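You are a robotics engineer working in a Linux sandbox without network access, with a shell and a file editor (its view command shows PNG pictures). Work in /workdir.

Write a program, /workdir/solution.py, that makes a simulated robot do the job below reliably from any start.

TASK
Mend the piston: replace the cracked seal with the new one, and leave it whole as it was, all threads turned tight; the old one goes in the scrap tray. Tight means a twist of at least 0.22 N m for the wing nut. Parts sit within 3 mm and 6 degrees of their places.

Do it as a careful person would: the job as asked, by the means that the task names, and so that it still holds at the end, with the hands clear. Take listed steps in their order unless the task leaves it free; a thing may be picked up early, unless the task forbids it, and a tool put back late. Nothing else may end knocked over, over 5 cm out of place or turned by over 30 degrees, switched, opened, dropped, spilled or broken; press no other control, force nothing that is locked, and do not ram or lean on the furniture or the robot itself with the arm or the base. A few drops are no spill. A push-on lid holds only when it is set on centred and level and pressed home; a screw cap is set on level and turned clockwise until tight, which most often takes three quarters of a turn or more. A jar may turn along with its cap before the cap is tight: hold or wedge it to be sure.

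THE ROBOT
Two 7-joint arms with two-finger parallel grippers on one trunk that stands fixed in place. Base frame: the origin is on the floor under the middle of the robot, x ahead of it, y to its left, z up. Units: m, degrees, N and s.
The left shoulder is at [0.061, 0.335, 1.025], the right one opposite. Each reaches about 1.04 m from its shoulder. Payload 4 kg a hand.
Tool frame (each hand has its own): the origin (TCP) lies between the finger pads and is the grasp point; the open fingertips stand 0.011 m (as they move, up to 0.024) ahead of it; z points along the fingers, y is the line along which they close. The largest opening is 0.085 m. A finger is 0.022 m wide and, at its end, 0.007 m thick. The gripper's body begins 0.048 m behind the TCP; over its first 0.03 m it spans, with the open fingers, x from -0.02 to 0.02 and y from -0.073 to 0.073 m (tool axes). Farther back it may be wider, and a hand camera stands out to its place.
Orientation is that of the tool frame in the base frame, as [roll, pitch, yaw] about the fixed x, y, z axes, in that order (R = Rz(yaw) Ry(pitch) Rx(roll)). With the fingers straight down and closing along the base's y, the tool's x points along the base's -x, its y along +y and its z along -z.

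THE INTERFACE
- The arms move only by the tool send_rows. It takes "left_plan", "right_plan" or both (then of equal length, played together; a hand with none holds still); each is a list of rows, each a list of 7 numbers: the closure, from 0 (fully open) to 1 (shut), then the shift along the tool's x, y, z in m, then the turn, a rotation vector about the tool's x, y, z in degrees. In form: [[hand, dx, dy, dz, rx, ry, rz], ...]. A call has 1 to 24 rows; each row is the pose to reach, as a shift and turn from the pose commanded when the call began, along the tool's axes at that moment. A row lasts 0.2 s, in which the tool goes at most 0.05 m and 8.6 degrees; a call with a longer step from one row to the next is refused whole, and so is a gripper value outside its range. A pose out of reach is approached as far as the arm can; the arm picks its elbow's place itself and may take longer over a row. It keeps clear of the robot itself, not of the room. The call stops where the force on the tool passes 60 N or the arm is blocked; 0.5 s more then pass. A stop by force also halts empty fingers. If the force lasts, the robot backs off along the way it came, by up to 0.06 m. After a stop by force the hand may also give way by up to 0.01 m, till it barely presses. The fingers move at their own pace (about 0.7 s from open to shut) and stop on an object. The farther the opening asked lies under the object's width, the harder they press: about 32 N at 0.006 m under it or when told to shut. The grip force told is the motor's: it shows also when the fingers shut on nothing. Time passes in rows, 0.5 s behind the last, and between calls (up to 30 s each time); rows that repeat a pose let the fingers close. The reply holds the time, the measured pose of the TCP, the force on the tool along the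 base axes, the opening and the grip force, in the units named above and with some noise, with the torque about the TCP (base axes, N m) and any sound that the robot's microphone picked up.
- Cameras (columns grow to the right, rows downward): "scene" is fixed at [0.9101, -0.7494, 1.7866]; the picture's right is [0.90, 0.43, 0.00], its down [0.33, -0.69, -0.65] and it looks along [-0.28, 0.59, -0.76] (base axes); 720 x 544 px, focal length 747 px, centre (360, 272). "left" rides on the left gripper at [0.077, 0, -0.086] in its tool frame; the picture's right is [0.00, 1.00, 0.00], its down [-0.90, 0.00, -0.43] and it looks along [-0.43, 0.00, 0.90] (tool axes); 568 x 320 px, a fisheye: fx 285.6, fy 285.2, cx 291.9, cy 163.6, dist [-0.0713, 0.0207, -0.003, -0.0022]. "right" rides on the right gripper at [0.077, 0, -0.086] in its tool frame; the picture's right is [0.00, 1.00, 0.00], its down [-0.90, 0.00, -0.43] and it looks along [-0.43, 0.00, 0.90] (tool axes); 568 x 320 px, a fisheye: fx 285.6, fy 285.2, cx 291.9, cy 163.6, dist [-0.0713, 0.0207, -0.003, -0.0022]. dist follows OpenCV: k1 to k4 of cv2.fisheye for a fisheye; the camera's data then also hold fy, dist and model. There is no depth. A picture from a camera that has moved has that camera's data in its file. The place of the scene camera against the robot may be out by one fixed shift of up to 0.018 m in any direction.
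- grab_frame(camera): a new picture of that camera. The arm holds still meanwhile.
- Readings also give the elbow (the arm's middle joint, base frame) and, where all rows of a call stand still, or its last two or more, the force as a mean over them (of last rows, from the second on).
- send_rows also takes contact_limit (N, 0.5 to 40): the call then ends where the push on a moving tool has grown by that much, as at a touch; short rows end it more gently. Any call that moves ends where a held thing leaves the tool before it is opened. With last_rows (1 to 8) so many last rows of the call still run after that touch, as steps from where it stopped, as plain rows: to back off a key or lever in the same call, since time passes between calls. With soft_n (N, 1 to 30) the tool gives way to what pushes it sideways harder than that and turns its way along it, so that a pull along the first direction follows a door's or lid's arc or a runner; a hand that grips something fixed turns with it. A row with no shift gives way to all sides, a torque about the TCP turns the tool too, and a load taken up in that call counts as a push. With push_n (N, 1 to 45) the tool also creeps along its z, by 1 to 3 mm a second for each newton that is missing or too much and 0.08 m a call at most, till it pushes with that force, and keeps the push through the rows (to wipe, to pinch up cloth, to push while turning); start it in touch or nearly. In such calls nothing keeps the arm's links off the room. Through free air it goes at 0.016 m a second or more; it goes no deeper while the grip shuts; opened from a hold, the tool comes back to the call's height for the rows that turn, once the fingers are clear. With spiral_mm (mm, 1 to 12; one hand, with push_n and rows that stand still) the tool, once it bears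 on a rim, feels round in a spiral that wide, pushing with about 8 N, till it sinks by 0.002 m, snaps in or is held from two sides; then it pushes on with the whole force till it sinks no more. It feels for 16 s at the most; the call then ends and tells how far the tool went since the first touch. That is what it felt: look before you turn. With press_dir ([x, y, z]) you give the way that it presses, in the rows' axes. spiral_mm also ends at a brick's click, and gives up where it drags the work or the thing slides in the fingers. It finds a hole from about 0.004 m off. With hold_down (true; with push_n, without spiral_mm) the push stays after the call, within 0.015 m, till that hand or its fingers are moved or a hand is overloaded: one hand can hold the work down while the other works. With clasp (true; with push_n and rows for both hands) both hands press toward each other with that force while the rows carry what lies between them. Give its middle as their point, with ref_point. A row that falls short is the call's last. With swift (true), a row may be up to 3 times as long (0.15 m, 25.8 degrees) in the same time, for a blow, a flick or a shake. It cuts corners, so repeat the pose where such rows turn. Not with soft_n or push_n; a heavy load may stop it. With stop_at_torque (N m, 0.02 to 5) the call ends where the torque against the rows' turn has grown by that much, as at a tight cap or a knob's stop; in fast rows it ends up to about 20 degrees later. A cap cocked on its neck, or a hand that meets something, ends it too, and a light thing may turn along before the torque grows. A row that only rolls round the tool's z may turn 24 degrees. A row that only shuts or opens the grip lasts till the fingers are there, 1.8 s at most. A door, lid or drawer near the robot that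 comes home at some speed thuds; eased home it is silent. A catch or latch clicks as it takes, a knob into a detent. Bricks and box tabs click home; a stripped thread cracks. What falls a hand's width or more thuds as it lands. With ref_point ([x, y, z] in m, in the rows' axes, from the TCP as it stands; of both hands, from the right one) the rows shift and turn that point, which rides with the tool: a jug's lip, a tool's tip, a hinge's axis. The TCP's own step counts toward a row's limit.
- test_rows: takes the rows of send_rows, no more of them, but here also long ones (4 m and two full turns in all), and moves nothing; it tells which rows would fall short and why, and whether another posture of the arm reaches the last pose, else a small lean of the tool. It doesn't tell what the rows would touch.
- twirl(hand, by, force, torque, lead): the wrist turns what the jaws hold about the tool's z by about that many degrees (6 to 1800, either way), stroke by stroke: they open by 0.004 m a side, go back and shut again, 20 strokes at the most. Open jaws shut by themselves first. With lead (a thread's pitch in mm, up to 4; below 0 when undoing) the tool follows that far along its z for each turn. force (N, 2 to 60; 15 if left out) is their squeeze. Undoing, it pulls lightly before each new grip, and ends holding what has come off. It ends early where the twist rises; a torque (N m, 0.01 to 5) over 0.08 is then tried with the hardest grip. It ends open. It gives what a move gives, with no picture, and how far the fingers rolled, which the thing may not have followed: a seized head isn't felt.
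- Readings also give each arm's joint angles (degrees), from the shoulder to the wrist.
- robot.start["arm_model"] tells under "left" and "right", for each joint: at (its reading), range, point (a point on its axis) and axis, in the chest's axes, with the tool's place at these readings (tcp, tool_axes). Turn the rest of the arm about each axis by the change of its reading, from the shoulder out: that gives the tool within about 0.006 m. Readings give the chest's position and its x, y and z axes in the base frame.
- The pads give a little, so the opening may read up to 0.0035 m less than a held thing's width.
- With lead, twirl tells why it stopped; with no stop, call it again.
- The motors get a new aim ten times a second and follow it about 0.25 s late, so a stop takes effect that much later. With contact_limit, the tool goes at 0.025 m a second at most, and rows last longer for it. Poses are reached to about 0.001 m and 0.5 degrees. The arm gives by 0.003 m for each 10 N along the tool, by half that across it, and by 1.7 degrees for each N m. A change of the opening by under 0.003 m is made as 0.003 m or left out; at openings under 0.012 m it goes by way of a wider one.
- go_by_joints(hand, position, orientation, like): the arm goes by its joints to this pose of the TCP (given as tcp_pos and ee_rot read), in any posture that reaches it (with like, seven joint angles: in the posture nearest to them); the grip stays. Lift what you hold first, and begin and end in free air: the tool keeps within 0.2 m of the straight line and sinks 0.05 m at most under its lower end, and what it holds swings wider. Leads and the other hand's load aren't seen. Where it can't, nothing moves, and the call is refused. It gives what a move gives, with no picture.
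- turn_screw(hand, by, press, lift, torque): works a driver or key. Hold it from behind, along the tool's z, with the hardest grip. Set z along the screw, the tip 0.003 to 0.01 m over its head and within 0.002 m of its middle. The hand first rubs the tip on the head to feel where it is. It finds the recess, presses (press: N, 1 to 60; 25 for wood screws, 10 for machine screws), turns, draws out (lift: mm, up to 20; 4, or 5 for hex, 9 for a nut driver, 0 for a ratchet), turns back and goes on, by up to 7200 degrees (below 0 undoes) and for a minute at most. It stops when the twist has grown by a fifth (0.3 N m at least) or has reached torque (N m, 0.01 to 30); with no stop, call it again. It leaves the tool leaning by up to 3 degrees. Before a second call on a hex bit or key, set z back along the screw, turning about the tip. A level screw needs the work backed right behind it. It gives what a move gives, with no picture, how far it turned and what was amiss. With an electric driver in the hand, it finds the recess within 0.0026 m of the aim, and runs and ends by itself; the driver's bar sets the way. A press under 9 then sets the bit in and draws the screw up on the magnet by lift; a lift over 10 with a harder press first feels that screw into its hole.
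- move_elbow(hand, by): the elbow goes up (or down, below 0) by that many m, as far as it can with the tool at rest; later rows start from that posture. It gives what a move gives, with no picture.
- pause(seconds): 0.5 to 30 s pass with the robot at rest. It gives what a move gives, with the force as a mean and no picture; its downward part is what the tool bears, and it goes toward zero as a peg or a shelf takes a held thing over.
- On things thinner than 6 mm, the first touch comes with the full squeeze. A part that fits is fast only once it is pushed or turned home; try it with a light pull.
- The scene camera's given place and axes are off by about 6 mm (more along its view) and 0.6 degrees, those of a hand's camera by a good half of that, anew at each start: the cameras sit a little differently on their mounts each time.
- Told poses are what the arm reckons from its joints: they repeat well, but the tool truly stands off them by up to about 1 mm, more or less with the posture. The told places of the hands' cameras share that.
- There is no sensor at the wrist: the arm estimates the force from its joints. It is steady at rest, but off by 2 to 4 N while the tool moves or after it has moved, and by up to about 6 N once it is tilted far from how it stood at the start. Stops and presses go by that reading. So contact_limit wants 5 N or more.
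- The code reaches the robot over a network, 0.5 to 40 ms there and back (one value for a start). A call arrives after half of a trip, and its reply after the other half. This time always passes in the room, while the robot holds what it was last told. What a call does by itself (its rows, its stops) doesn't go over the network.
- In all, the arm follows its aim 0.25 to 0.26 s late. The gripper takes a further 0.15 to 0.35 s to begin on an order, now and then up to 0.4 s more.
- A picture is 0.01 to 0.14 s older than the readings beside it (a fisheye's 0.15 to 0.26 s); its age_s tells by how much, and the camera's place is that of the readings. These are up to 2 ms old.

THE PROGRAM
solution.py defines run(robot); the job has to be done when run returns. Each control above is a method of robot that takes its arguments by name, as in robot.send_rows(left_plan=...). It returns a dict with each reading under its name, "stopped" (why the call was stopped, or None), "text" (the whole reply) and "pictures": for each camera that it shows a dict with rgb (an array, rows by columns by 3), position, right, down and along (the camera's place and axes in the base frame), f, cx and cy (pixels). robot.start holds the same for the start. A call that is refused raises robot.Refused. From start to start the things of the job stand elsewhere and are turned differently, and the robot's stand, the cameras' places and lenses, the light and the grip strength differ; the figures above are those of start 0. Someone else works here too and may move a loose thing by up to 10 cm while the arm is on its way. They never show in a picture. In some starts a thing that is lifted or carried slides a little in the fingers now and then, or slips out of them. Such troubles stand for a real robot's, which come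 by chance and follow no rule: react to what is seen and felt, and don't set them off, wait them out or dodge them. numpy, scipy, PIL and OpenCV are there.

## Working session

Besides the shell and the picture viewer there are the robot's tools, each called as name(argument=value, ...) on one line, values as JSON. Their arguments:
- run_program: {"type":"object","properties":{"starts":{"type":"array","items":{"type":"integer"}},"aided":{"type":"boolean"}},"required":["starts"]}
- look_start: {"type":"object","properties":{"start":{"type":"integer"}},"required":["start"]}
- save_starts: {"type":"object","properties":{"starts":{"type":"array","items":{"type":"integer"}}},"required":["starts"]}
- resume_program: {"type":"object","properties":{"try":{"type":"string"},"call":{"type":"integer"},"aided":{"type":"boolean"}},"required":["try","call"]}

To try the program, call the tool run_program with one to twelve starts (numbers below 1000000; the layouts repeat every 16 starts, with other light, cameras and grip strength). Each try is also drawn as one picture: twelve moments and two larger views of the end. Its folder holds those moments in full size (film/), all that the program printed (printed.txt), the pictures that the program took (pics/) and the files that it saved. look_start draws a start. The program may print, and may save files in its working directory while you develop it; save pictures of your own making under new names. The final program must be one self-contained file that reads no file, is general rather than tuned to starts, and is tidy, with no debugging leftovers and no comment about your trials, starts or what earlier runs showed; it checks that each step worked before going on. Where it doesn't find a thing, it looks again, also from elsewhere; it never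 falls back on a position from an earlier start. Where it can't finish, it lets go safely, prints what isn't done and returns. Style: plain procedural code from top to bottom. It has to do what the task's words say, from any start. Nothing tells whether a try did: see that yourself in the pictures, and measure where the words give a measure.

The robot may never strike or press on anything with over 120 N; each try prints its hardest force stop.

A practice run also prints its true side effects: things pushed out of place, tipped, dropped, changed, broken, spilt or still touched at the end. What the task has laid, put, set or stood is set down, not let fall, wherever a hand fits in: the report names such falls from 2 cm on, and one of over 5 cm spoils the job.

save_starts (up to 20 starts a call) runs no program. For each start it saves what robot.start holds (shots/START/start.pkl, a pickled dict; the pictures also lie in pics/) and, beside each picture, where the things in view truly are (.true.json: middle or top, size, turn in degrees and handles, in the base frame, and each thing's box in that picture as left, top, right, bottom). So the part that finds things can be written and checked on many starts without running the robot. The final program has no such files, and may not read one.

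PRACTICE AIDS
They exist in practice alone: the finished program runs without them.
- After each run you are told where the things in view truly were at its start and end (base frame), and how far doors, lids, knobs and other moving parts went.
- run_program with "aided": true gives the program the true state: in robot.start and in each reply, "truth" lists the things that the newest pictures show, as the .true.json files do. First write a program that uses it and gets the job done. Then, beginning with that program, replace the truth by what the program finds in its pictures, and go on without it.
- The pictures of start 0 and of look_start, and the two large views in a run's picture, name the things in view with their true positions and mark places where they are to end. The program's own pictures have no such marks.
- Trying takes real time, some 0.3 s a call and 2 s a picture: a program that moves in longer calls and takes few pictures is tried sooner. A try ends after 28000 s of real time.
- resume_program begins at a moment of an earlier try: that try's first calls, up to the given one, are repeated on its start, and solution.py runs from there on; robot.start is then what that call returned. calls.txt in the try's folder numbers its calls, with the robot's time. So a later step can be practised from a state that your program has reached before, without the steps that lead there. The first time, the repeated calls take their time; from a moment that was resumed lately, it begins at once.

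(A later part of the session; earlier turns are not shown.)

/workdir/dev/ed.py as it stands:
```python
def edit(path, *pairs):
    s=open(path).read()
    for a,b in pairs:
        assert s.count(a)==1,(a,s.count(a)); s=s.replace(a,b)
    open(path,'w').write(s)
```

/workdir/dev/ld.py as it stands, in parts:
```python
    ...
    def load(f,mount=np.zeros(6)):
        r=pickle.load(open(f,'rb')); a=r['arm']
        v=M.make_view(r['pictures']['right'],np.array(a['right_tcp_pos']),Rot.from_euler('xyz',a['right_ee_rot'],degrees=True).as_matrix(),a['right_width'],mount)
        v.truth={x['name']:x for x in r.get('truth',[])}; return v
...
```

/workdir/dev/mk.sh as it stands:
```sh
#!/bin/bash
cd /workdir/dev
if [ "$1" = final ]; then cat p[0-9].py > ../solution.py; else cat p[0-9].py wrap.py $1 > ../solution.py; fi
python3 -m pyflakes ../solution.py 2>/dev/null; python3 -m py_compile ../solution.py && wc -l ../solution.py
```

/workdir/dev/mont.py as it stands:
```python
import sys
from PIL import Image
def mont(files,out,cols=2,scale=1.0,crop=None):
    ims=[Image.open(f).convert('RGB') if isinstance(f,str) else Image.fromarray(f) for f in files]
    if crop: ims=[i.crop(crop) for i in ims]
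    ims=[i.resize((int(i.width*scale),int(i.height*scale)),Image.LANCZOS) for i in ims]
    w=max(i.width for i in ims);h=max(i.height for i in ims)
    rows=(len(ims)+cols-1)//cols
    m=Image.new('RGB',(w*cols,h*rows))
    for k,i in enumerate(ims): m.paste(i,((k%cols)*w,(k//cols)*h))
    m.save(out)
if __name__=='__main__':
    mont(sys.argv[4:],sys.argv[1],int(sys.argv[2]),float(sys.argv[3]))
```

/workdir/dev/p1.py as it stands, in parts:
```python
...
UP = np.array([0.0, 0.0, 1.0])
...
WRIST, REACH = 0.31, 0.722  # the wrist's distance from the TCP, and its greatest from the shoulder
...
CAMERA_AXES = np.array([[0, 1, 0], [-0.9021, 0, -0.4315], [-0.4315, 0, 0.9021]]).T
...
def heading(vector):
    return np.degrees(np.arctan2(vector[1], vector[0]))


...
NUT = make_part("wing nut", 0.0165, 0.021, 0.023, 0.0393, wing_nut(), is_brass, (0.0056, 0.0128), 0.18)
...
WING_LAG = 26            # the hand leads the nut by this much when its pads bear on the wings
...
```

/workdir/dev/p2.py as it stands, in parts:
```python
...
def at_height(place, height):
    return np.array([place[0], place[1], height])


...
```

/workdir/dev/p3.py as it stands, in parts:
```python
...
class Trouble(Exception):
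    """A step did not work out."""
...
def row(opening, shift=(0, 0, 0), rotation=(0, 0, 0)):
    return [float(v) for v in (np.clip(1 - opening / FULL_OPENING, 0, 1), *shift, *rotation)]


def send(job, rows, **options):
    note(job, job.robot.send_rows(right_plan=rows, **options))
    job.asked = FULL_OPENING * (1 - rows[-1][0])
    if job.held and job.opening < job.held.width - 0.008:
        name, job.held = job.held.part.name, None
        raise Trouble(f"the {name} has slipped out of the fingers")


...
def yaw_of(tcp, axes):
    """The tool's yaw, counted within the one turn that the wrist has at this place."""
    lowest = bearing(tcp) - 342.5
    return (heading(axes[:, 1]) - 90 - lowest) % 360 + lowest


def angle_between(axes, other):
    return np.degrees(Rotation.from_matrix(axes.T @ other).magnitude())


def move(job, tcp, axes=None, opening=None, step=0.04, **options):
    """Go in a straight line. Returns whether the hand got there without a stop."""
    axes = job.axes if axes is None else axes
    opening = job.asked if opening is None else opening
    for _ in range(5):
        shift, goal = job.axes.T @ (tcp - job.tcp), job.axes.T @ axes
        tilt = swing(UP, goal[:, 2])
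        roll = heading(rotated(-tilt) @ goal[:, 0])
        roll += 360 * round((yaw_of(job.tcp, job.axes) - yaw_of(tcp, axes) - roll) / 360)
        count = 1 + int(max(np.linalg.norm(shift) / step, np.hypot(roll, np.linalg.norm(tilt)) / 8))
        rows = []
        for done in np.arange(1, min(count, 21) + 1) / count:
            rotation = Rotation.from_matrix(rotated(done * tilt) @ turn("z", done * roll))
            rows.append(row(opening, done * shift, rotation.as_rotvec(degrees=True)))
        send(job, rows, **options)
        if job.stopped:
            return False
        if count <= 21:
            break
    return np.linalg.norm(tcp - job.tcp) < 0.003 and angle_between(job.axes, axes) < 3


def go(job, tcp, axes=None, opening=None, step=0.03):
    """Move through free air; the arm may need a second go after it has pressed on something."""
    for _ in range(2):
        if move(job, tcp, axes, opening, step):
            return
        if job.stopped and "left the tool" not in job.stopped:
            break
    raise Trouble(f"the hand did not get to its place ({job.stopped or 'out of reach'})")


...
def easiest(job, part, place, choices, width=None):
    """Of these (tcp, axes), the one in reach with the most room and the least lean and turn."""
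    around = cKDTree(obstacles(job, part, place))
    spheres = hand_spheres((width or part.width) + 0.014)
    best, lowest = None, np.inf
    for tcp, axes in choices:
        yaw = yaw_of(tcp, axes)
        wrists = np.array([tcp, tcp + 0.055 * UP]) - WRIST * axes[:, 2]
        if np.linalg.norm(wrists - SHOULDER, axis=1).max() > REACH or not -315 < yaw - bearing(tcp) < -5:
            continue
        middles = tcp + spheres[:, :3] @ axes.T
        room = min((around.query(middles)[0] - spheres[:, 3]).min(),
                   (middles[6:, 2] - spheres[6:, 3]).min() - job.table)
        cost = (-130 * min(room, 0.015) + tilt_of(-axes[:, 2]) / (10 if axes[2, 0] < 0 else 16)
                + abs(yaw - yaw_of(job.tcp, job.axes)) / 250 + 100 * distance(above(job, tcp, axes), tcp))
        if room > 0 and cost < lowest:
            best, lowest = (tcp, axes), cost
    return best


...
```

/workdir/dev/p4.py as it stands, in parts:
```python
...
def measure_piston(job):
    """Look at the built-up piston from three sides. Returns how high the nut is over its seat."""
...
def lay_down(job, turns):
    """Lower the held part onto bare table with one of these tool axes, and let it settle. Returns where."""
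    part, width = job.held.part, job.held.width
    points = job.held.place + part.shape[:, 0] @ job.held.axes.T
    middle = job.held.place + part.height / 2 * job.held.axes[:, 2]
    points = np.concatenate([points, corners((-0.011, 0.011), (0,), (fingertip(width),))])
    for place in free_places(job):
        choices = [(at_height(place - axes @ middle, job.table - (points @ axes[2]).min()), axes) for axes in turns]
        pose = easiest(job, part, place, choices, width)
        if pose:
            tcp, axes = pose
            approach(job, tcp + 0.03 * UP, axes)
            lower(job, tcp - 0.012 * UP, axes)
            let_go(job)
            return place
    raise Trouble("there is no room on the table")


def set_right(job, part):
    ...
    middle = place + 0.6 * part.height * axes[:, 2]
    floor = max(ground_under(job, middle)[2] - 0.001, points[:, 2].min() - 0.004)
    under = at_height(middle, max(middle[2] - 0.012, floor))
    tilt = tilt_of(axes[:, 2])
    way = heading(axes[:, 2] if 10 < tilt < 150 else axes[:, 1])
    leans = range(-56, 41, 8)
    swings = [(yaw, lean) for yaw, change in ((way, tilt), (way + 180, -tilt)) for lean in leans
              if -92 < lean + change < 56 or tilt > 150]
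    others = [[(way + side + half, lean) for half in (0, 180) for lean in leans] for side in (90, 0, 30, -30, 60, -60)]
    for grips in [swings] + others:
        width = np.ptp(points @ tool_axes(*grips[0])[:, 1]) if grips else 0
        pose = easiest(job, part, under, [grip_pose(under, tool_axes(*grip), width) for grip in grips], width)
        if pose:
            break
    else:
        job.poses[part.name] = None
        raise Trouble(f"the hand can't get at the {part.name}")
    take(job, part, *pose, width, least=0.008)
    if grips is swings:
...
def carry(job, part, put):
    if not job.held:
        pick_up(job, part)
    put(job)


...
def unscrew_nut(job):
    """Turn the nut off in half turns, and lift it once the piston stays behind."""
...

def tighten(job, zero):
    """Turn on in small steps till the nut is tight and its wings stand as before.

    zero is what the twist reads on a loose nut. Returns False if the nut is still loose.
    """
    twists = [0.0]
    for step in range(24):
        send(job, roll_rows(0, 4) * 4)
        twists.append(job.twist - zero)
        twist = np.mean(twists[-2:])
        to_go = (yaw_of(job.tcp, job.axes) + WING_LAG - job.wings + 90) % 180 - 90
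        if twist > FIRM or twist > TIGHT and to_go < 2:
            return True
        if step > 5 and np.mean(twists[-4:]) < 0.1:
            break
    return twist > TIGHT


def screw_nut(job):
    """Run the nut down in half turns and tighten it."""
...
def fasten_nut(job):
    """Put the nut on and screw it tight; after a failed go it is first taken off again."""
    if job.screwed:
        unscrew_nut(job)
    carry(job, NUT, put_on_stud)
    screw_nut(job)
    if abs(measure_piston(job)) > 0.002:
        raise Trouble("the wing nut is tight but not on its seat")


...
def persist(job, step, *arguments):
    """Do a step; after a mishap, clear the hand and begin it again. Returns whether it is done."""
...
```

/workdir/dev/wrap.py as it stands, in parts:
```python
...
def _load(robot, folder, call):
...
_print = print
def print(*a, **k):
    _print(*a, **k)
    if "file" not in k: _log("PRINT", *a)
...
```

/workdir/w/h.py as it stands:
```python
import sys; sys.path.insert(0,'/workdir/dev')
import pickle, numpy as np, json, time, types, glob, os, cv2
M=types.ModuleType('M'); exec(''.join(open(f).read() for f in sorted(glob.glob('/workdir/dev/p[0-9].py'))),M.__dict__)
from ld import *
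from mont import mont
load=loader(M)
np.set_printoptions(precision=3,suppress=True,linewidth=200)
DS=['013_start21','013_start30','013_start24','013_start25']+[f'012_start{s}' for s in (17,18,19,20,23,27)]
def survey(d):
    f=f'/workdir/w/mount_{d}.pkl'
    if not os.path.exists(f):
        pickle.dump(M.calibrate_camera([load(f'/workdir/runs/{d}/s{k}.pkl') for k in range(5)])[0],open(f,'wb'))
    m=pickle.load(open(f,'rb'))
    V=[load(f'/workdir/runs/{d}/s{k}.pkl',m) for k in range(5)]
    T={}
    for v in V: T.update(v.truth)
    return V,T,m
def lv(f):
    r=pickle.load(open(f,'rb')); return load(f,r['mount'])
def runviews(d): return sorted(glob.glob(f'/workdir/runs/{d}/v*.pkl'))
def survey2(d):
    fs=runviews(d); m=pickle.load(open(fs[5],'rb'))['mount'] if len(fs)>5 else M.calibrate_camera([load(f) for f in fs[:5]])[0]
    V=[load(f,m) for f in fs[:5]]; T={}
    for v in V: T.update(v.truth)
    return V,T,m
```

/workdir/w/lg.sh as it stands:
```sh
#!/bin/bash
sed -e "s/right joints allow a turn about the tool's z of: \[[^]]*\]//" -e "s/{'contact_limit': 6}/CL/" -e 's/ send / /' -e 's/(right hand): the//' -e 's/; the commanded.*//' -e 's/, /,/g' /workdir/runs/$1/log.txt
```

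```bash
cd /workdir; sed -n 190,234p runs/029_start1008/calls.txt | tr '\n' ';'; echo; ls runs/029_start1008/pics | tr '\n' ' ' | tail -c 900; echo; w/lg.sh 030_start1008 | awk '/>> pick_up wing nut/{p=1} p' | grep -v paus | sed -e 's/ F \[.*\] Mz/ Mz/' | cut -c1-130 | head -75
```

```text
190 325.2 s send_rows;191 326.5 s send_rows;192 327.8 s send_rows;193 330.1 s send_rows;194 331.8 s send_rows;195 332.8 s pause;196 332.8 s grab_frame;197 334.0 s send_rows;198 336.8 s send_rows;199 337.9 s send_rows;200 339.0 s send_rows;201 340.0 s pause;202 340.0 s grab_frame;203 341.4 s send_rows;204 342.7 s send_rows;205 343.7 s pause;206 343.7 s grab_frame;207 344.8 s send_rows;208 348.1 s send_rows;209 349.4 s send_rows;210 350.7 s send_rows;211 352.8 s send_rows;212 355.7 s send_rows;213 356.7 s pause;214 356.7 s grab_frame;215 357.7 s send_rows;216 359.6 s send_rows;217 360.5 s send_rows;218 361.6 s send_rows;219 362.6 s pause;220 362.6 s grab_frame;221 364.0 s send_rows;222 366.1 s send_rows;223 368.3 s send_rows;224 370.4 s send_rows;225 376.2 s send_rows;226 379.3 s send_rows;227 384.7 s send_rows;228 387.8 s send_rows;229 393.1 s send_rows;230 396.3 s send_rows;231 401.5 s send_rows;232 404.6 s send_rows;233 410.2 s send_rows;234 413.3 s send_rows;
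 040_right.json 040_right.png 043_right.json 043_right.png 047_right.json 047_right.png 100_right.json 100_right.png 104_right.json 104_right.png 111_right.json 111_right.png 116_right.json 116_right.png 125_right.json 125_right.png 132_right.json 132_right.png 137_right.json 137_right.png 146_right.json 146_right.png 153_right.json 153_right.png 158_right.json 158_right.png 167_right.json 167_right.png 174_right.json 174_right.png 179_right.json 179_right.png 188_right.json 188_right.png 195_right.json 195_right.png 200_right.json 200_right.png 209_right.json 209_right.png 215_right.json 215_right.png 220_right.json 220_right.png 229_right.json 229_right.png 235_right.json 235_right.png 240_right.json 240_right.png 248_right.json 248_right.png 255_right.json 255_right.png 305_right.json 305_right.png 308_right.json 308_right.png 312_right.json 312_right.png 318_right.json 318_right.png 
203  347.3 >> pick_up wing nut
204  348.8  [606.1,-154.3,912.3] [-179.9,-8.1,-25.2] w 0.0305 Mz 0.03 j567 [10.3,58.9,-51.8]
205  350.3  [606.0,-154.5,805.4] [179.9,-7.9,-25.2] w 0.0305 Mz 0.05 j567 [11.4,44.9,-53.9]
207  351.3    find wing nut [607.2,-154.0,721.6] err [1.2,1.0,1.1] tilt 0 yaw 156 true (-24.0,0) score 0.37 0.1s
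208  352.1  [606.7,-153.2,805.5] [179.9,-7.9,-23.7] w 0.0305 Mz 0.04 j567 [11.7,44.7,-52.7]
209  355.4 CL [605.6,-153.7,751.5] [179.9,-7.9,-23.7] w 0.0305 Mz 0.09 j567 [12.1,38.1,-53.7]
210  356.6  [605.5,-153.7,751.4] [179.9,-7.9,-23.7] w 0.0163 Mz 0.06 j567 [12.1,38.1,-53.7]
211  357.9  [605.4,-153.8,762.9] [179.9,-7.9,-23.7] w 0.0163 Mz -0.03 j567 [11.9,39.4,-53.4]
212  360.0  [605.1,-153.8,912.4] [179.9,-7.8,-23.6] w 0.0163 Mz 0.0 j567 [10.3,59.1,-50.3]
212  360.0 >> put_on_stud
213  362.9  [677.8,-76.8,912.6] [179.7,-8.2,57.3] w 0.0163 Mz 0.2 j567 [19.9,71.4,26.2]
215  363.9    find wing nut [678.7,-75.3,883.3] err [0.6,0.6,1.8] tilt 0 yaw -124 true (57.0,1) score 0.45 0.0s
216  364.8  [676.5,-75.2,894.8] [-180.0,-7.8,57.2] w 0.0163 Mz 0.0 j567 [20.0,69.8,25.8]
217  366.7 CL [676.9,-75.0,880.1] [179.9,-7.9,57.2] w 0.0163 Mz 0.16 j567 [20.2,67.8,25.6] stopped in row 7  force on the tool cha
218  367.8  [676.9,-75.0,880.1] [179.9,-7.9,57.2] w 0.0281 Mz 0.16 j567 [20.2,67.8,25.6]
219  368.9  [676.9,-75.7,935.3] [179.9,-7.9,57.2] w 0.0281 Mz -0.13 j567 [19.0,75.3,26.7]
221  369.9    find wing nut [677.0,-74.3,850.9] err [0.0,0.7,2.4] tilt 0 yaw 57 true (57.0,0) score 0.33 0.1s
221  369.9 >> screw_nut
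222  371.2  [677.4,-74.1,908.9] [179.9,-0.1,57.1] w 0.054 Mz -0.03 j567 [21.5,85.4,26.6]
223  373.3 CL [677.4,-74.3,878.6] [179.9,-0.1,56.7] w 0.054 Mz 0.11 j567 [21.5,80.9,25.4]
224  374.8  [677.9,-74.0,879.6] [-179.9,0.1,56.7] w 0.0163 Mz 0.12 j567 [21.5,81.9,25.7]
225  376.1 {'stop_at_torque': 0.3} [677.8,-74.3,879.4] [-180.0,0.0,-2.6] w 0.0163 Mz 0.08 j567 [-13.5,80.7,-19.4]
226  381.7  [677.3,-74.2,878.4] [-179.8,0.1,177.8] w 0.0163 Mz 0.02 j567 [45.4,86.6,138.2]
227  384.9 {'stop_at_torque': 0.3} [677.2,-74.1,877.8] [-179.9,0.2,-2.0] w 0.0163 Mz 0.12 j567 [-38.3,85.4,-9.2]
228  390.4  [677.4,-74.3,878.1] [-179.9,0.1,177.9] w 0.0163 Mz 0.04 j567 [46.4,86.7,138.0]
229  393.6 {'stop_at_torque': 0.3} [677.1,-73.9,877.5] [179.9,0.3,-2.2] w 0.0163 Mz 0.02 j567 [-41.0,86.3,-8.5]
230  398.7  [677.6,-74.5,877.1] [179.8,0.0,178.2] w 0.0163 Mz 0.04 j567 [48.5,87.2,137.7]
231  401.9 {'stop_at_torque': 0.3} [677.3,-74.3,876.6] [-179.9,0.0,-2.1] w 0.0163 Mz 0.08 j567 [-40.7,85.4,-8.2]
232  407.3  [678.0,-74.7,877.1] [-180.0,-0.1,178.2] w 0.0163 Mz 0.07 j567 [48.4,87.5,137.9]
233  410.4 {'stop_at_torque': 0.3} [677.2,-74.0,876.5] [-179.9,0.1,-2.2] w 0.0163 Mz 0.1 j567 [-41.5,86.0,-8.2]
234  415.9  [677.0,-74.3,876.4] [-179.9,0.0,178.2] w 0.0163 Mz 0.18 j567 [47.6,87.0,137.9]
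235  419.1 {'stop_at_torque': 0.3} [677.3,-74.1,875.7] [180.0,0.2,-2.0] w 0.0163 Mz 0.01 j567 [-42.4,86.3,-7.8]
236  424.5  [677.2,-74.3,875.3] [-179.8,0.1,178.1] w 0.0163 Mz 0.18 j567 [47.6,86.9,137.8]
237  428.4 {'stop_at_torque': 0.3} [677.4,-74.0,874.6] [-179.9,0.3,-2.1] w 0.0163 Mz 0.15 j567 [-42.4,86.2,-7.7]
238  434.7  [677.2,-74.2,876.3] [-179.9,0.0,178.2] w 0.0161 Mz 0.09 j567 [46.8,86.9,138.1]
239  437.9 {'stop_at_torque': 0.3} [677.4,-74.0,875.5] [179.9,0.0,-2.0] w 0.0161 Mz 0.21 j567 [-39.6,85.2,-8.6]
240  444.0  [677.4,-74.6,874.4] [-179.9,-0.1,177.7] w 0.0163 Mz 0.0 j567 [45.4,86.3,138.2]
241  449.2 {'stop_at_torque': 0.3} [677.3,-74.5,874.0] [-179.9,0.4,-2.0] w 0.0163 Mz 0.16 j567 [-38.3,85.1,-9.1]
242  454.6  [677.4,-74.7,874.9] [-180.0,-0.1,178.0] w 0.0161 Mz 0.22 j567 [48.7,87.3,137.4]
243  457.8 {'stop_at_torque': 0.3} [677.3,-74.1,874.2] [179.9,0.1,-2.3] w 0.0161 Mz 0.12 j567 [-41.6,85.7,-8.3]
244  463.0  [677.5,-74.8,874.5] [179.9,0.0,177.8] w 0.0161 Mz 0.03 j567 [47.8,86.7,137.5]
245  466.1 {'stop_at_torque': 0.3} [677.6,-74.4,874.7] [-179.9,0.2,-2.4] w 0.0149 Mz 0.09 j567 [-42.1,86.0,-8.2]
246  471.5  [677.5,-74.5,873.5] [-179.8,-0.1,178.0] w 0.0151 Mz 0.06 j567 [47.3,86.9,137.9]
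247  474.7 {'stop_at_torque': 0.3} [677.1,-74.2,873.0] [-179.9,0.2,-2.1] w 0.0151 Mz 0.01 j567 [-39.1,84.9,-8.8]
248  480.1  [677.5,-74.8,872.6] [-179.8,-0.3,177.9] w 0.0151 Mz 0.05 j567 [45.7,86.5,138.4]
249  484.1 {'stop_at_torque': 0.3} [677.1,-74.5,872.1] [180.0,-0.1,-1.4] w 0.0151 Mz 0.21 j567 [-39.0,84.3,-8.0]
250  489.7  [677.2,-74.8,872.6] [-179.9,0.0,178.3] w 0.0149 Mz 0.06 j567 [48.9,86.9,137.5]
251  490.8 {'stop_at_torque': 0.3} [677.3,-74.7,872.6] [-180.0,-0.1,157.5] w 0.0149 Mz 0.11 j567 [36.4,83.5,120.8] stopped in row 
251  490.8 >> tighten
252  492.1  [677.2,-74.7,872.6] [-180.0,-0.2,153.7] w 0.0149 Mz 0.25 j567 [35.8,83.4,117.2]
253  493.4  [677.2,-74.7,872.6] [-180.0,-0.2,150.0] w 0.0149 Mz 0.27 j567 [35.2,83.3,113.7]
254  494.7  [677.2,-74.7,872.6] [180.0,-0.2,146.1] w 0.0149 Mz 0.35 j567 [34.6,83.1,110.0]
255  496.0  [677.2,-74.7,872.6] [179.9,-0.2,141.9] w 0.0151 Mz 0.35 j567 [33.9,82.9,106.1]
256  497.3  [677.2,-74.7,872.6] [179.9,-0.2,138.3] w 0.0151 Mz 0.34 j567 [33.3,82.7,102.7]
257  498.6  [677.2,-74.7,872.5] [179.9,-0.2,134.4] w 0.0151 Mz 0.33 j567 [32.7,82.5,99.0]
258  499.9  [677.2,-74.7,872.5] [179.9,-0.3,130.3] w 0.0151 Mz 0.44 j567 [32.0,82.4,95.1]
259  501.2  [677.2,-74.7,872.5] [179.9,-0.3,126.5] w 0.0151 Mz 0.45 j567 [31.4,82.2,91.5]
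260  502.5  [677.2,-74.7,872.5] [179.9,-0.3,122.3] w 0.0151 Mz 0.43 j567 [30.8,82.0,87.6]
261  503.8  [677.1,-74.6,872.5] [-180.0,-0.1,118.4] w 0.0151 Mz 0.68 j567 [30.2,82.0,83.9]
262  505.1  [677.1,-74.6,872.5] [180.0,-0.2,114.6] w 0.0151 Mz 0.69 j567 [29.6,81.9,80.3]
263  506.4  [677.1,-74.6,872.5] [-180.0,-0.2,110.8] w 0.0156 Mz 0.66 j567 [29.0,81.7,76.7]
264  508.3  [677.1,-74.6,871.7] [-180.0,-0.2,109.8] w 0.0271 Mz 0.07 j567 [28.9,81.5,75.7]
265  509.4  [676.7,-74.4,911.9] [-180.0,-0.2,109.8] w 0.0271 Mz 0.06 j567 [28.1,87.1,77.0]
266  511.7  [678.4,-74.6,903.5] [179.9,-0.1,177.6] w 0.0852 Mz -0.02 j567 [36.0,87.9,142.3]
269  515.7  [677.4,-73.4,903.6] [-179.9,0.0,87.8] w 0.0852 Mz 0.02 j567 [24.7,85.7,56.1]
272  519.8  [677.3,-74.5,903.5] [179.8,0.0,-1.9] w 0.0852 Mz 0.07 j567 [12.6,84.0,-29.2]
274  520.8    piston ([677.8,-75.2,802.9],[0.8,0.8,0.9])
274  520.8    table 720.9
274  520.8    find wing nut [677.1,-74.6,842.5] err [0.1,0.4,2.0] tilt 0 yaw 135 true (-44.0,0) score 0.36 0.7s
274  520.8    nut height 0.3
275  522.8  [677.2,-74.9,912.1] [179.8,0.0,-1.8] w 0.0852 Mz 0.02 j567 [12.5,85.2,-29.0]
276  527.5  [522.2,38.3,911.0] [179.9,0.3,162.1] w 0.0852 Mz 0.09 j567 [38.3,77.8,100.3]
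277  528.6  [506.4,48.4,912.7] [179.9,0.0,177.8] w 0.0852 Mz 0.07 j567 [40.2,78.6,112.8]
278  529.3  [506.8,47.1,911.8] [-180.0,-0.1,177.7] w 0.0852 Mz 0.06 j567 [40.2,78.5,112.8]
280  530.3    find cracked seal [506.8,47.9,725.1] err [0.8,0.9,1.1] tilt 0 yaw 0 true (-28.0,0) score 0.66 0.1s
```

```bash
cd /workdir/dev; cat > t6.py <<'E'

def _test(robot):
    s = robot.start
    _print({k: s[k] for k in ("right_tcp_pos", "right_ee_rot", "right_width", "right_moment") if k in s})
    r = robot.pause(seconds=0.5)
    _print({k: r[k] for k in ("right_tcp_pos", "right_ee_rot", "right_width", "right_moment")})
    r = robot.grab_frame(camera="right")
    for t in r["truth"]: _print(t["name"], t["centre"], t["yaw"], t["tilt"])
E
./mk.sh t6.py; cd ../runs/029_start1008/pics; python3 - <<'E'
import json,glob,numpy as np,cv2
fs=sorted(glob.glob('*_right.json'))[-12:-1]
ims=[]
for f in fs:
    j=json.load(open(f)); r=np.array(j['right']); a=np.array(j['along'])
    print(f,np.round(j['position'],3),'yaw',round(np.degrees(np.arctan2(r[1],r[0]))-90)%360)
for f in ['229','235','240','248','255','305']:
    im=cv2.imread(f+'_right.png')[100:320,182:402]; im=cv2.resize(im,None,fx=2,fy=2,interpolation=cv2.INTER_CUBIC); cv2.putText(im,f,(5,20),0,0.7,(0,0,255),2); ims.append(im)
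cv2.imwrite('/workdir/w/m1008.png',np.vstack([np.hstack(ims[:3]),np.hstack(ims[3:])]))
E
```

```text
1320 ../solution.py
209_right.json [ 0.738 -0.094  1.007] yaw 163
215_right.json [ 0.738 -0.092  0.996] yaw 163
220_right.json [ 0.781 -0.218  0.888] yaw 162
229_right.json [ 0.75  -0.097  0.998] yaw 163
235_right.json [ 0.751 -0.097  0.996] yaw 163
240_right.json [ 0.667 -0.176  0.89 ] yaw 156
248_right.json [ 0.718 -0.011  0.998] yaw 237
255_right.json [ 0.719 -0.011  1.019] yaw 237
305_right.json [ 0.601 -0.071  0.989] yaw 358
308_right.json [0.68  0.002 0.989] yaw 268
312_right.json [ 0.754 -0.076  0.989] yaw 178
```

View /workdir/w/m1008.png

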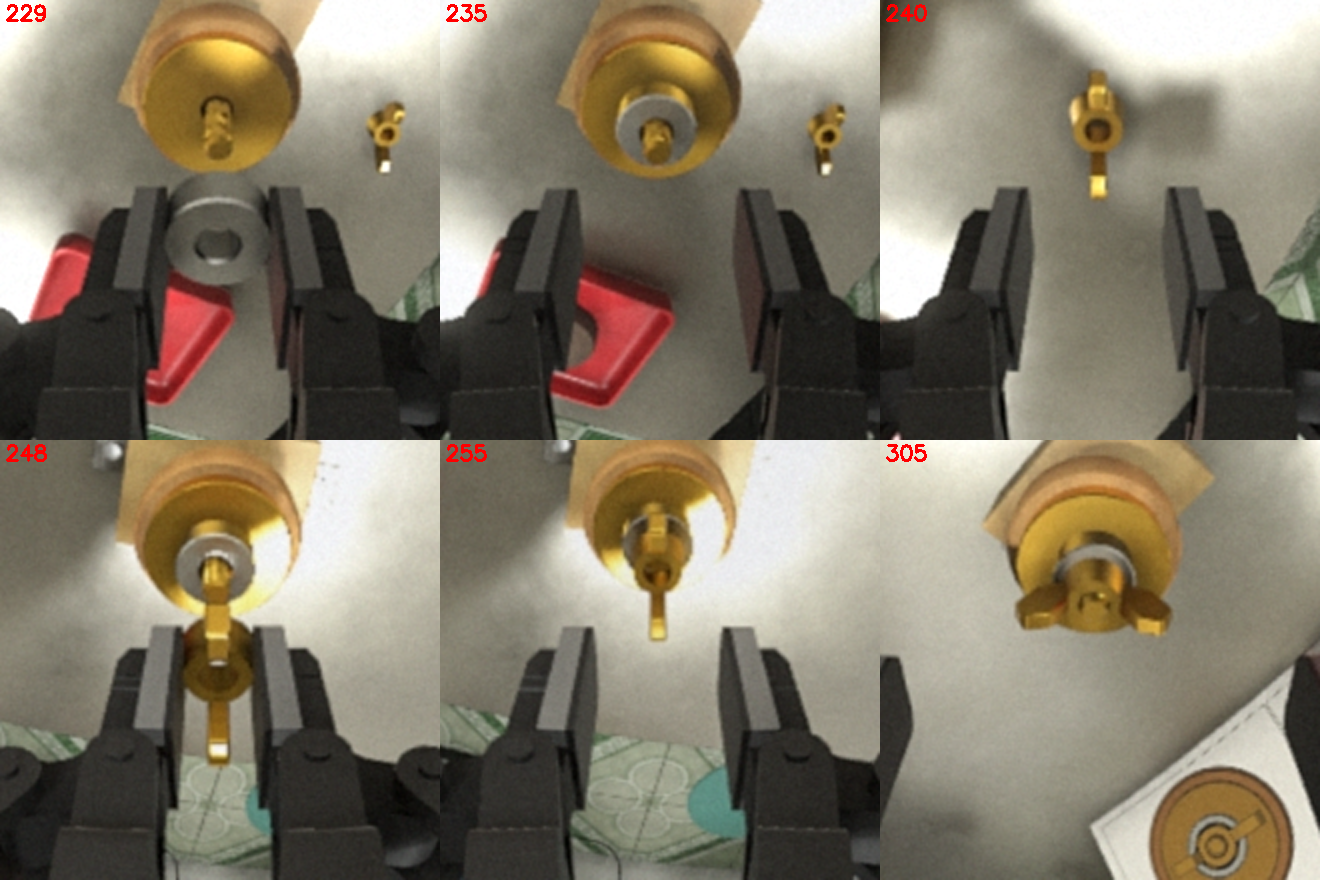

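resume_program(try="029_start1008", call=224, aided=true)

```text
start 1008: the program ran to its end; ended at 371 s after 2 calls; force stops 0; side effects: pp nut is still touched; picture: runs/031_start1008/film.png
truly, at the start (base frame, m): new seal middle [0.826, -0.158, 0.729], turned 62.0 degrees; backing plate middle [0.677, -0.075, 0.825], turned -43.0 degrees; spacer sleeve middle [0.677, -0.075, 0.835], turned -43.0 degrees; wing nut middle [0.677, -0.075, 0.852], turned -43.0 degrees; cracked seal middle [0.677, -0.075, 0.811], turned -43.0 degrees; scrap top [0.503, 0.046, 0.724], turned -43.0 degrees; scrap tray middle [0.503, 0.046, 0.731], turned -43.0 degrees; piston body middle [0.677, -0.075, 0.791], turned -43.0 degrees
truly, at the end (base frame, m): new seal middle [0.677, -0.075, 0.811], turned 62.0 degrees; backing plate middle [0.677, -0.075, 0.825], turned -58.0 degrees; spacer sleeve middle [0.676, -0.075, 0.835], turned -42.0 degrees; wing nut middle [0.677, -0.075, 0.86], turned -2.0 degrees; cracked seal middle [0.502, 0.051, 0.733], turned -117.0 degrees; scrap top [0.503, 0.046, 0.724], turned -43.0 degrees; piston body middle [0.677, -0.075, 0.791], turned -43.0 degrees; piston leaflet middle [0.842, 0.122, 0.853], turned -42.0 degrees; scrap tray middle [0.503, 0.046, 0.731], turned -43.0 degrees
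{'right_tcp_pos': [0.6779, -0.0744, 0.8776], 'right_ee_rot': [-179.9, 0.0, -2.0], 'right_width': 0.0168, 'right_moment': [-0.02, -0.18, 0.03]}
{'right_tcp_pos': [0.678, -0.0743, 0.8776], 'right_ee_rot': [-179.9, 0.0, -2.0], 'right_width': 0.0168, 'right_moment': [-0.04, -0.19, 0.03]}
new seal [0.677, -0.075, 0.811] 62.0 0
backing plate [0.677, -0.075, 0.825] -58.0 0
spacer sleeve [0.676, -0.075, 0.835] -42.0 0
wing nut [0.677, -0.075, 0.86] -2.0 0
cracked seal [0.502, 0.051, 0.733] -117.0 0
Traceback (most recent call last):
  File "solution.py", line 1310, in run
    try: globals().get('_test', _run)(_Robot(robot))
         ~~~~~~~~~~~~~~~~~~~~~~~~~~~~^^^^^^^^^^^^^^^
  File "solution.py", line 1320, in _test
    for t in r["truth"]: _print(t["name"], t["centre"], t["yaw"], t["tilt"])
                                           ~^^^^^^^^^^
KeyError: 'centre'

calls 2 clock 371.4 real 686
```

resume_program(try="029_start1008", call=260, aided=true)

```text
start 1008: the program ran to its end; ended at 497 s after 2 calls; force stops 0; side effects: pp nut is still touched; picture: runs/032_start1008/film.png
truly, at the start (base frame, m): new seal middle [0.826, -0.158, 0.729], turned 62.0 degrees; backing plate middle [0.677, -0.075, 0.825], turned -43.0 degrees; spacer sleeve middle [0.677, -0.075, 0.835], turned -43.0 degrees; wing nut middle [0.677, -0.075, 0.852], turned -43.0 degrees; cracked seal middle [0.677, -0.075, 0.811], turned -43.0 degrees; scrap top [0.503, 0.046, 0.724], turned -43.0 degrees; scrap tray middle [0.503, 0.046, 0.731], turned -43.0 degrees; piston body middle [0.677, -0.075, 0.791], turned -43.0 degrees
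truly, at the end (base frame, m): new seal middle [0.677, -0.075, 0.811], turned 57.0 degrees; backing plate middle [0.677, -0.075, 0.824], turned -65.0 degrees; spacer sleeve middle [0.676, -0.075, 0.835], turned -49.0 degrees; wing nut middle [0.677, -0.075, 0.852], turned -95.0 degrees; cracked seal middle [0.502, 0.051, 0.733], turned -117.0 degrees; scrap top [0.503, 0.046, 0.724], turned -43.0 degrees; piston body middle [0.677, -0.075, 0.791], turned -45.0 degrees; scrap tray middle [0.503, 0.046, 0.731], turned -43.0 degrees; piston leaflet middle [0.842, 0.122, 0.853], turned -42.0 degrees
{'right_tcp_pos': [0.6773, -0.0749, 0.8706], 'right_ee_rot': [-179.5, -0.3, 59.8], 'right_width': 0.0156, 'right_moment': [0.02, -0.3, 0.72]}
{'right_tcp_pos': [0.6774, -0.0749, 0.8706], 'right_ee_rot': [-179.5, -0.3, 59.5], 'right_width': 0.0156, 'right_moment': [0.0, -0.32, 0.55]}
new seal [0.677, -0.075, 0.811] 57.0 0
backing plate [0.677, -0.075, 0.824] -65.0 0
spacer sleeve [0.676, -0.075, 0.835] -49.0 0
wing nut [0.677, -0.075, 0.852] -95.0 0
cracked seal [0.502, 0.051, 0.733] -117.0 0
Traceback (most recent call last):
  File "solution.py", line 1310, in run
    try: globals().get('_test', _run)(_Robot(robot))
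         ~~~~~~~~~~~~~~~~~~~~~~~~~~~~^^^^^^^^^^^^^^^
  File "solution.py", line 1320, in _test
    for t in r["truth"]: _print(t["name"], t["centre"], t["yaw"], t["tilt"])
                                           ~^^^^^^^^^^
KeyError: 'centre'

calls 2 clock 497.3 real 306
```

```bash
cd /workdir/w; cat > poses.py <<'E'
from h import *
import sys
def tool(j):
    A=np.array([j['right'],j['down'],j['along']]).T@M.CAMERA_AXES.T
    return np.array(j['position'])-A@M.CAMERA_PLACE,A
d=sys.argv[1]; lo=int(sys.argv[2]); hi=int(sys.argv[3])
s=''
for f in sorted(glob.glob(f'/workdir/runs/{d}/pics/*_right.json')):
    n=int(os.path.basename(f).split('_')[0])
    if not lo<=n<=hi: continue
    t,A=tool(json.load(open(f)))
    if t[2]>1.02: s+='.'; continue
    print(s,n,np.round(t*1000).astype(int),'yaw',round(M.heading(A[:,1])-90),'lean',round(np.degrees(np.arcsin(-A[2,0]))),'side',round(np.degrees(np.arcsin(A[2,1])))); s=''
E
python3 poses.py 029_start1001 90 900 | head -90; echo; python3 poses.py 029_start1005 90 200
```

```text
 101 [ 713 -111  886] yaw -6 lean 0 side 0
 105 [ 643 -191  912] yaw -6 lean 0 side 0
 112 [ 643 -190  804] yaw -6 lean 0 side 0
 117 [ 713 -110  911] yaw -6 lean 0 side 0
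 126 [ 723 -231  911] yaw -6 lean 0 side 0
 133 [ 723 -230  803] yaw -6 lean 0 side 0
 138 [ 713 -110  899] yaw -6 lean 0 side 0
 147 [ 592 -121  911] yaw -6 lean 0 side 0
 154 [ 592 -121  799] yaw -6 lean 0 side 0
 159 [ 712 -109  878] yaw -6 lean 0 side 0
 168 [539   9 910] yaw -6 lean 0 side 0
 175 [540  16 801] yaw -6 lean 0 side 0
 180 [ 771 -325  797] yaw -6 lean 8 side 0
 189 [ 712 -112  912] yaw -6 lean 8 side 0
 195 [ 712 -111  880] yaw -6 lean 8 side 0
 201 [ 593 -120  799] yaw -6 lean 0 side 0
 209 [ 712 -111  911] yaw -6 lean 0 side 0
 216 [ 713 -111  898] yaw -6 lean 0 side 0
 221 [ 724 -231  801] yaw -6 lean 0 side 0
 230 [ 713 -111  911] yaw -6 lean 0 side 0
 236 [ 712 -110  910] yaw -6 lean 0 side 0
 240 [ 643 -191  804] yaw -27 lean 0 side 0
 243 [ 643 -190  812] yaw -27 lean 0 side 0
 250 [ 643 -190  812] yaw 74 lean 0 side 0
 255 [ 642 -189  812] yaw -261 lean 0 side 0
.......... 293 [ 669 -275  813] yaw 0 lean 0 side 0
 300 [ 668 -276  812] yaw -260 lean 0 side 0
 305 [ 669 -274  813] yaw -235 lean 0 side 0
 311 [ 667 -274  804] yaw -207 lean 0 side 0
.......... 354 [ 661 -139  853] yaw -12 lean 0 side 0
 360 [ 661 -138  893] yaw 88 lean 0 side 0
 365 [ 660 -139  892] yaw -247 lean 0 side 0
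 383 [ 643 -191  811] yaw -16 lean 0 side 0
 390 [ 642 -190  810] yaw -251 lean 0 side 0
 395 [ 642 -191  810] yaw -226 lean 0 side 0
.......... 441 [ 625 -223  813] yaw -33 lean 0 side 0
 446 [ 625 -223  812] yaw -8 lean 0 side 0
 452 [ 625 -223  812] yaw -243 lean 0 side 0
.......... 498 [ 597 -239  813] yaw -2 lean 0 side 0
 504 [ 597 -239  812] yaw 73 lean 0 side 0
 509 [ 597 -239  812] yaw -262 lean 0 side 0
 528 [ 643 -191  811] yaw -51 lean 0 side 0
 534 [ 642 -191  811] yaw 74 lean 0 side 0
 540 [ 642 -191  810] yaw -261 lean 0 side 0
 545 [ 643 -190  804] yaw 74 lean 0 side 0
.......... 591 [ 641 -191  812] yaw 8 lean 0 side 0
 597 [ 640 -192  812] yaw -252 lean 0 side 0
 602 [ 640 -191  813] yaw -227 lean 0 side 0
 608 [ 643 -191  804] yaw 73 lean 0 side 0
.......... 651 [ 645 -192  813] yaw -35 lean 0 side 0
 656 [ 644 -190  812] yaw -10 lean 0 side 0
 662 [ 644 -191  812] yaw -245 lean 0 side 0
 667 [ 645 -191  803] yaw 74 lean 0 side 0
 675 [ 712 -111  910] yaw 75 lean 0 side 0
 681 [ 713 -110  931] yaw 75 lean 0 side 0
 739 [ 713 -111  902] yaw -6 lean 0 side 0
 742 [ 713 -111  903] yaw -96 lean 0 side 0
 745 [ 712 -111  902] yaw -186 lean 0 side 0
 751 [539  16 912] yaw -6 lean 0 side 0

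 100 [677 -74 885] yaw -2 lean 0 side 0
 104 [ 598 -144  911] yaw -2 lean 0 side 0
.......... 146 [ 597 -147  812] yaw -43 lean 0 side 0
 151 [ 596 -146  812] yaw -18 lean 0 side 0
 158 [ 597 -147  812] yaw -253 lean 0 side 0
 164 [ 595 -144  805] yaw -203 lean -8 side 0
 173 [ 646 -194  910] yaw -203 lean -8 side 0
 179 [ 645 -194  804] yaw -203 lean -8 side 0
 185 [677 -74 910] yaw -197 lean 0 side 0
 193 [556 -84 911] yaw -212 lean 0 side 0
 200 [557 -84 800] yaw -212 lean 0 side 0
```

```bash
cd /workdir/dev; python3 - <<'E'
from ed import edit
edit('p3.py',
('''        wrists = np.array([tcp, tcp + 0.055 * UP]) - WRIST * axes[:, 2]
''','''        wrists = np.array([tcp, at_height(tcp, min(tcp[2] + 0.055, job.cruise))]) - WRIST * axes[:, 2]
'''),
('''        if job.stopped:
            return False
        if count <= 21:
            break
''','''        if job.held and "left the tool" in (job.stopped or ""):
            send(job, [row(opening)] * 4)  # the fingers shut if the part is gone; else it only slid
        elif job.stopped or count <= 21:
            break
'''),
('''    return np.linalg.norm(tcp - job.tcp) < 0.003 and angle_between(job.axes, axes) < 3
''','''    return not job.stopped and np.linalg.norm(tcp - job.tcp) < 0.003 and angle_between(job.axes, axes) < 3
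'''),
('''        if job.stopped and "left the tool" not in job.stopped:
            break
''','''        if job.stopped:
            break
'''))
edit('p4.py',
('''def tighten(job, zero):''','''def from_wings(job, yaw):
    """How far this yaw lies anticlockwise from the way the wings stood at first."""
    return (yaw - job.wings + 90) % 180 - 90


def tighten(job, zero):'''),
('''        to_go = (yaw_of(job.tcp, job.axes) + WING_LAG - job.wings + 90) % 180 - 90
''','''        to_go = from_wings(job, yaw_of(job.tcp, job.axes) + WING_LAG)
'''),
('''    """Put the nut on and screw it tight; after a failed go it is first taken off again."""
    if job.screwed:
        unscrew_nut(job)
    carry(job, NUT, put_on_stud)
    screw_nut(job)
    if abs(measure_piston(job)) > 0.002:
        raise Trouble("the wing nut is tight but not on its seat")
''','''    """Put the nut on and screw it tight. If it does not end as it was, it comes off for a new go."""
    for _ in range(3):
        if job.screwed:
            unscrew_nut(job)
        carry(job, NUT, put_on_stud)
        screw_nut(job)
        if abs(measure_piston(job)) > 0.002:
            raise Trouble("the wing nut is tight but not on its seat")
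        if abs(from_wings(job, heading(job.poses[NUT.name].axes[:, 0]))) <= 6:
            return
        print("The wing nut is tight, but its wings do not stand as before.")
'''),
('''        choices = [(at_height(place - axes @ middle, job.table - (points @ axes[2]).min()), axes) for axes in turns]
''','''        choices = [(at_height(place - axes @ middle, job.table - (points @ axes[2]).min()), axes)
                   for axes in turns]
'''),
('''    others = [[(way + side + half, lean) for half in (0, 180) for lean in leans] for side in (90, 0, 30, -30, 60, -60)]
''','''    others = [[(way + side + half, lean) for half in (0, 180) for lean in leans]
              for side in (90, 0, 30, -30, 60, -60)]
'''))
E
ls ../runs/030_start1001 | grep job
cat > t7.py <<'E'

def _test(robot):
    global ODD_TURN
    job = _load(robot, "030_start1001", int(open("/workdir/dev/res.txt").read()))
    job.asked = job.opening
    ODD_TURN = 60
    real = screw_nut
    def once(job):
        global ODD_TURN
        ODD_TURN = 101
        real(job)
    globals()["screw_nut"] = once
    print(persist(job, fasten_nut))
    persist(job, go_home)
E
./mk.sh t7.py
```

```text
job032_unscrew_nut.pkl
job078_carry_wingnut_set_aside.pkl
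job088_carry_spacersleeve_set_aside.pkl
job107_carry_backingplate_set_aside.pkl
job182_carry_crackedseal_scrap.pkl
job201_carry_newseal_put_on_stud.pkl
job220_carry_backingplate_put_on_stud.pkl
job239_carry_spacersleeve_put_on_stud.pkl
job262_fasten_nut.pkl
job330_check_scrap.pkl
job336_clear_hand.pkl
job336_go_home.pkl
1337 ../solution.py
```

```bash
echo 262 > /workdir/dev/res.txt
```

```text
(no output)
```

resume_program(try="030_start1001", call=262, aided=true)

```text
start 1001: the program ran to its end; ended at 1269 s after 285 calls; force stops 0; side effects: none; picture: runs/033_start1001/film.png
truly, at the start (base frame, m): new seal middle [0.768, -0.324, 0.729], turned 156.0 degrees; backing plate middle [0.712, -0.11, 0.825], turned -43.0 degrees; spacer sleeve middle [0.712, -0.11, 0.835], turned -43.0 degrees; wing nut middle [0.712, -0.11, 0.852], turned -43.0 degrees; cracked seal middle [0.712, -0.11, 0.811], turned -43.0 degrees; scrap top [0.538, 0.011, 0.724], turned -43.0 degrees; scrap tray middle [0.538, 0.011, 0.731], turned -43.0 degrees; piston body middle [0.712, -0.11, 0.791], turned -43.0 degrees
truly, at the end (base frame, m): new seal middle [0.711, -0.11, 0.811], turned 149.0 degrees; backing plate middle [0.711, -0.111, 0.824], turned -54.0 degrees; spacer sleeve middle [0.712, -0.111, 0.835], turned -59.0 degrees; wing nut middle [0.712, -0.11, 0.852], turned 121.0 degrees; cracked seal middle [0.539, 0.014, 0.733], turned -43.0 degrees; scrap top [0.538, 0.011, 0.724], turned -43.0 degrees; piston body middle [0.712, -0.11, 0.791], turned -45.0 degrees; scrap tray middle [0.538, 0.011, 0.731], turned -43.0 degrees
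The wing nut is tight, but its wings do not stand as before.
The wing nut is tight, but its wings do not stand as before.
The wing nut is tight, but its wings do not stand as before.
True
calls 285 clock 1268.9 real 2856
```

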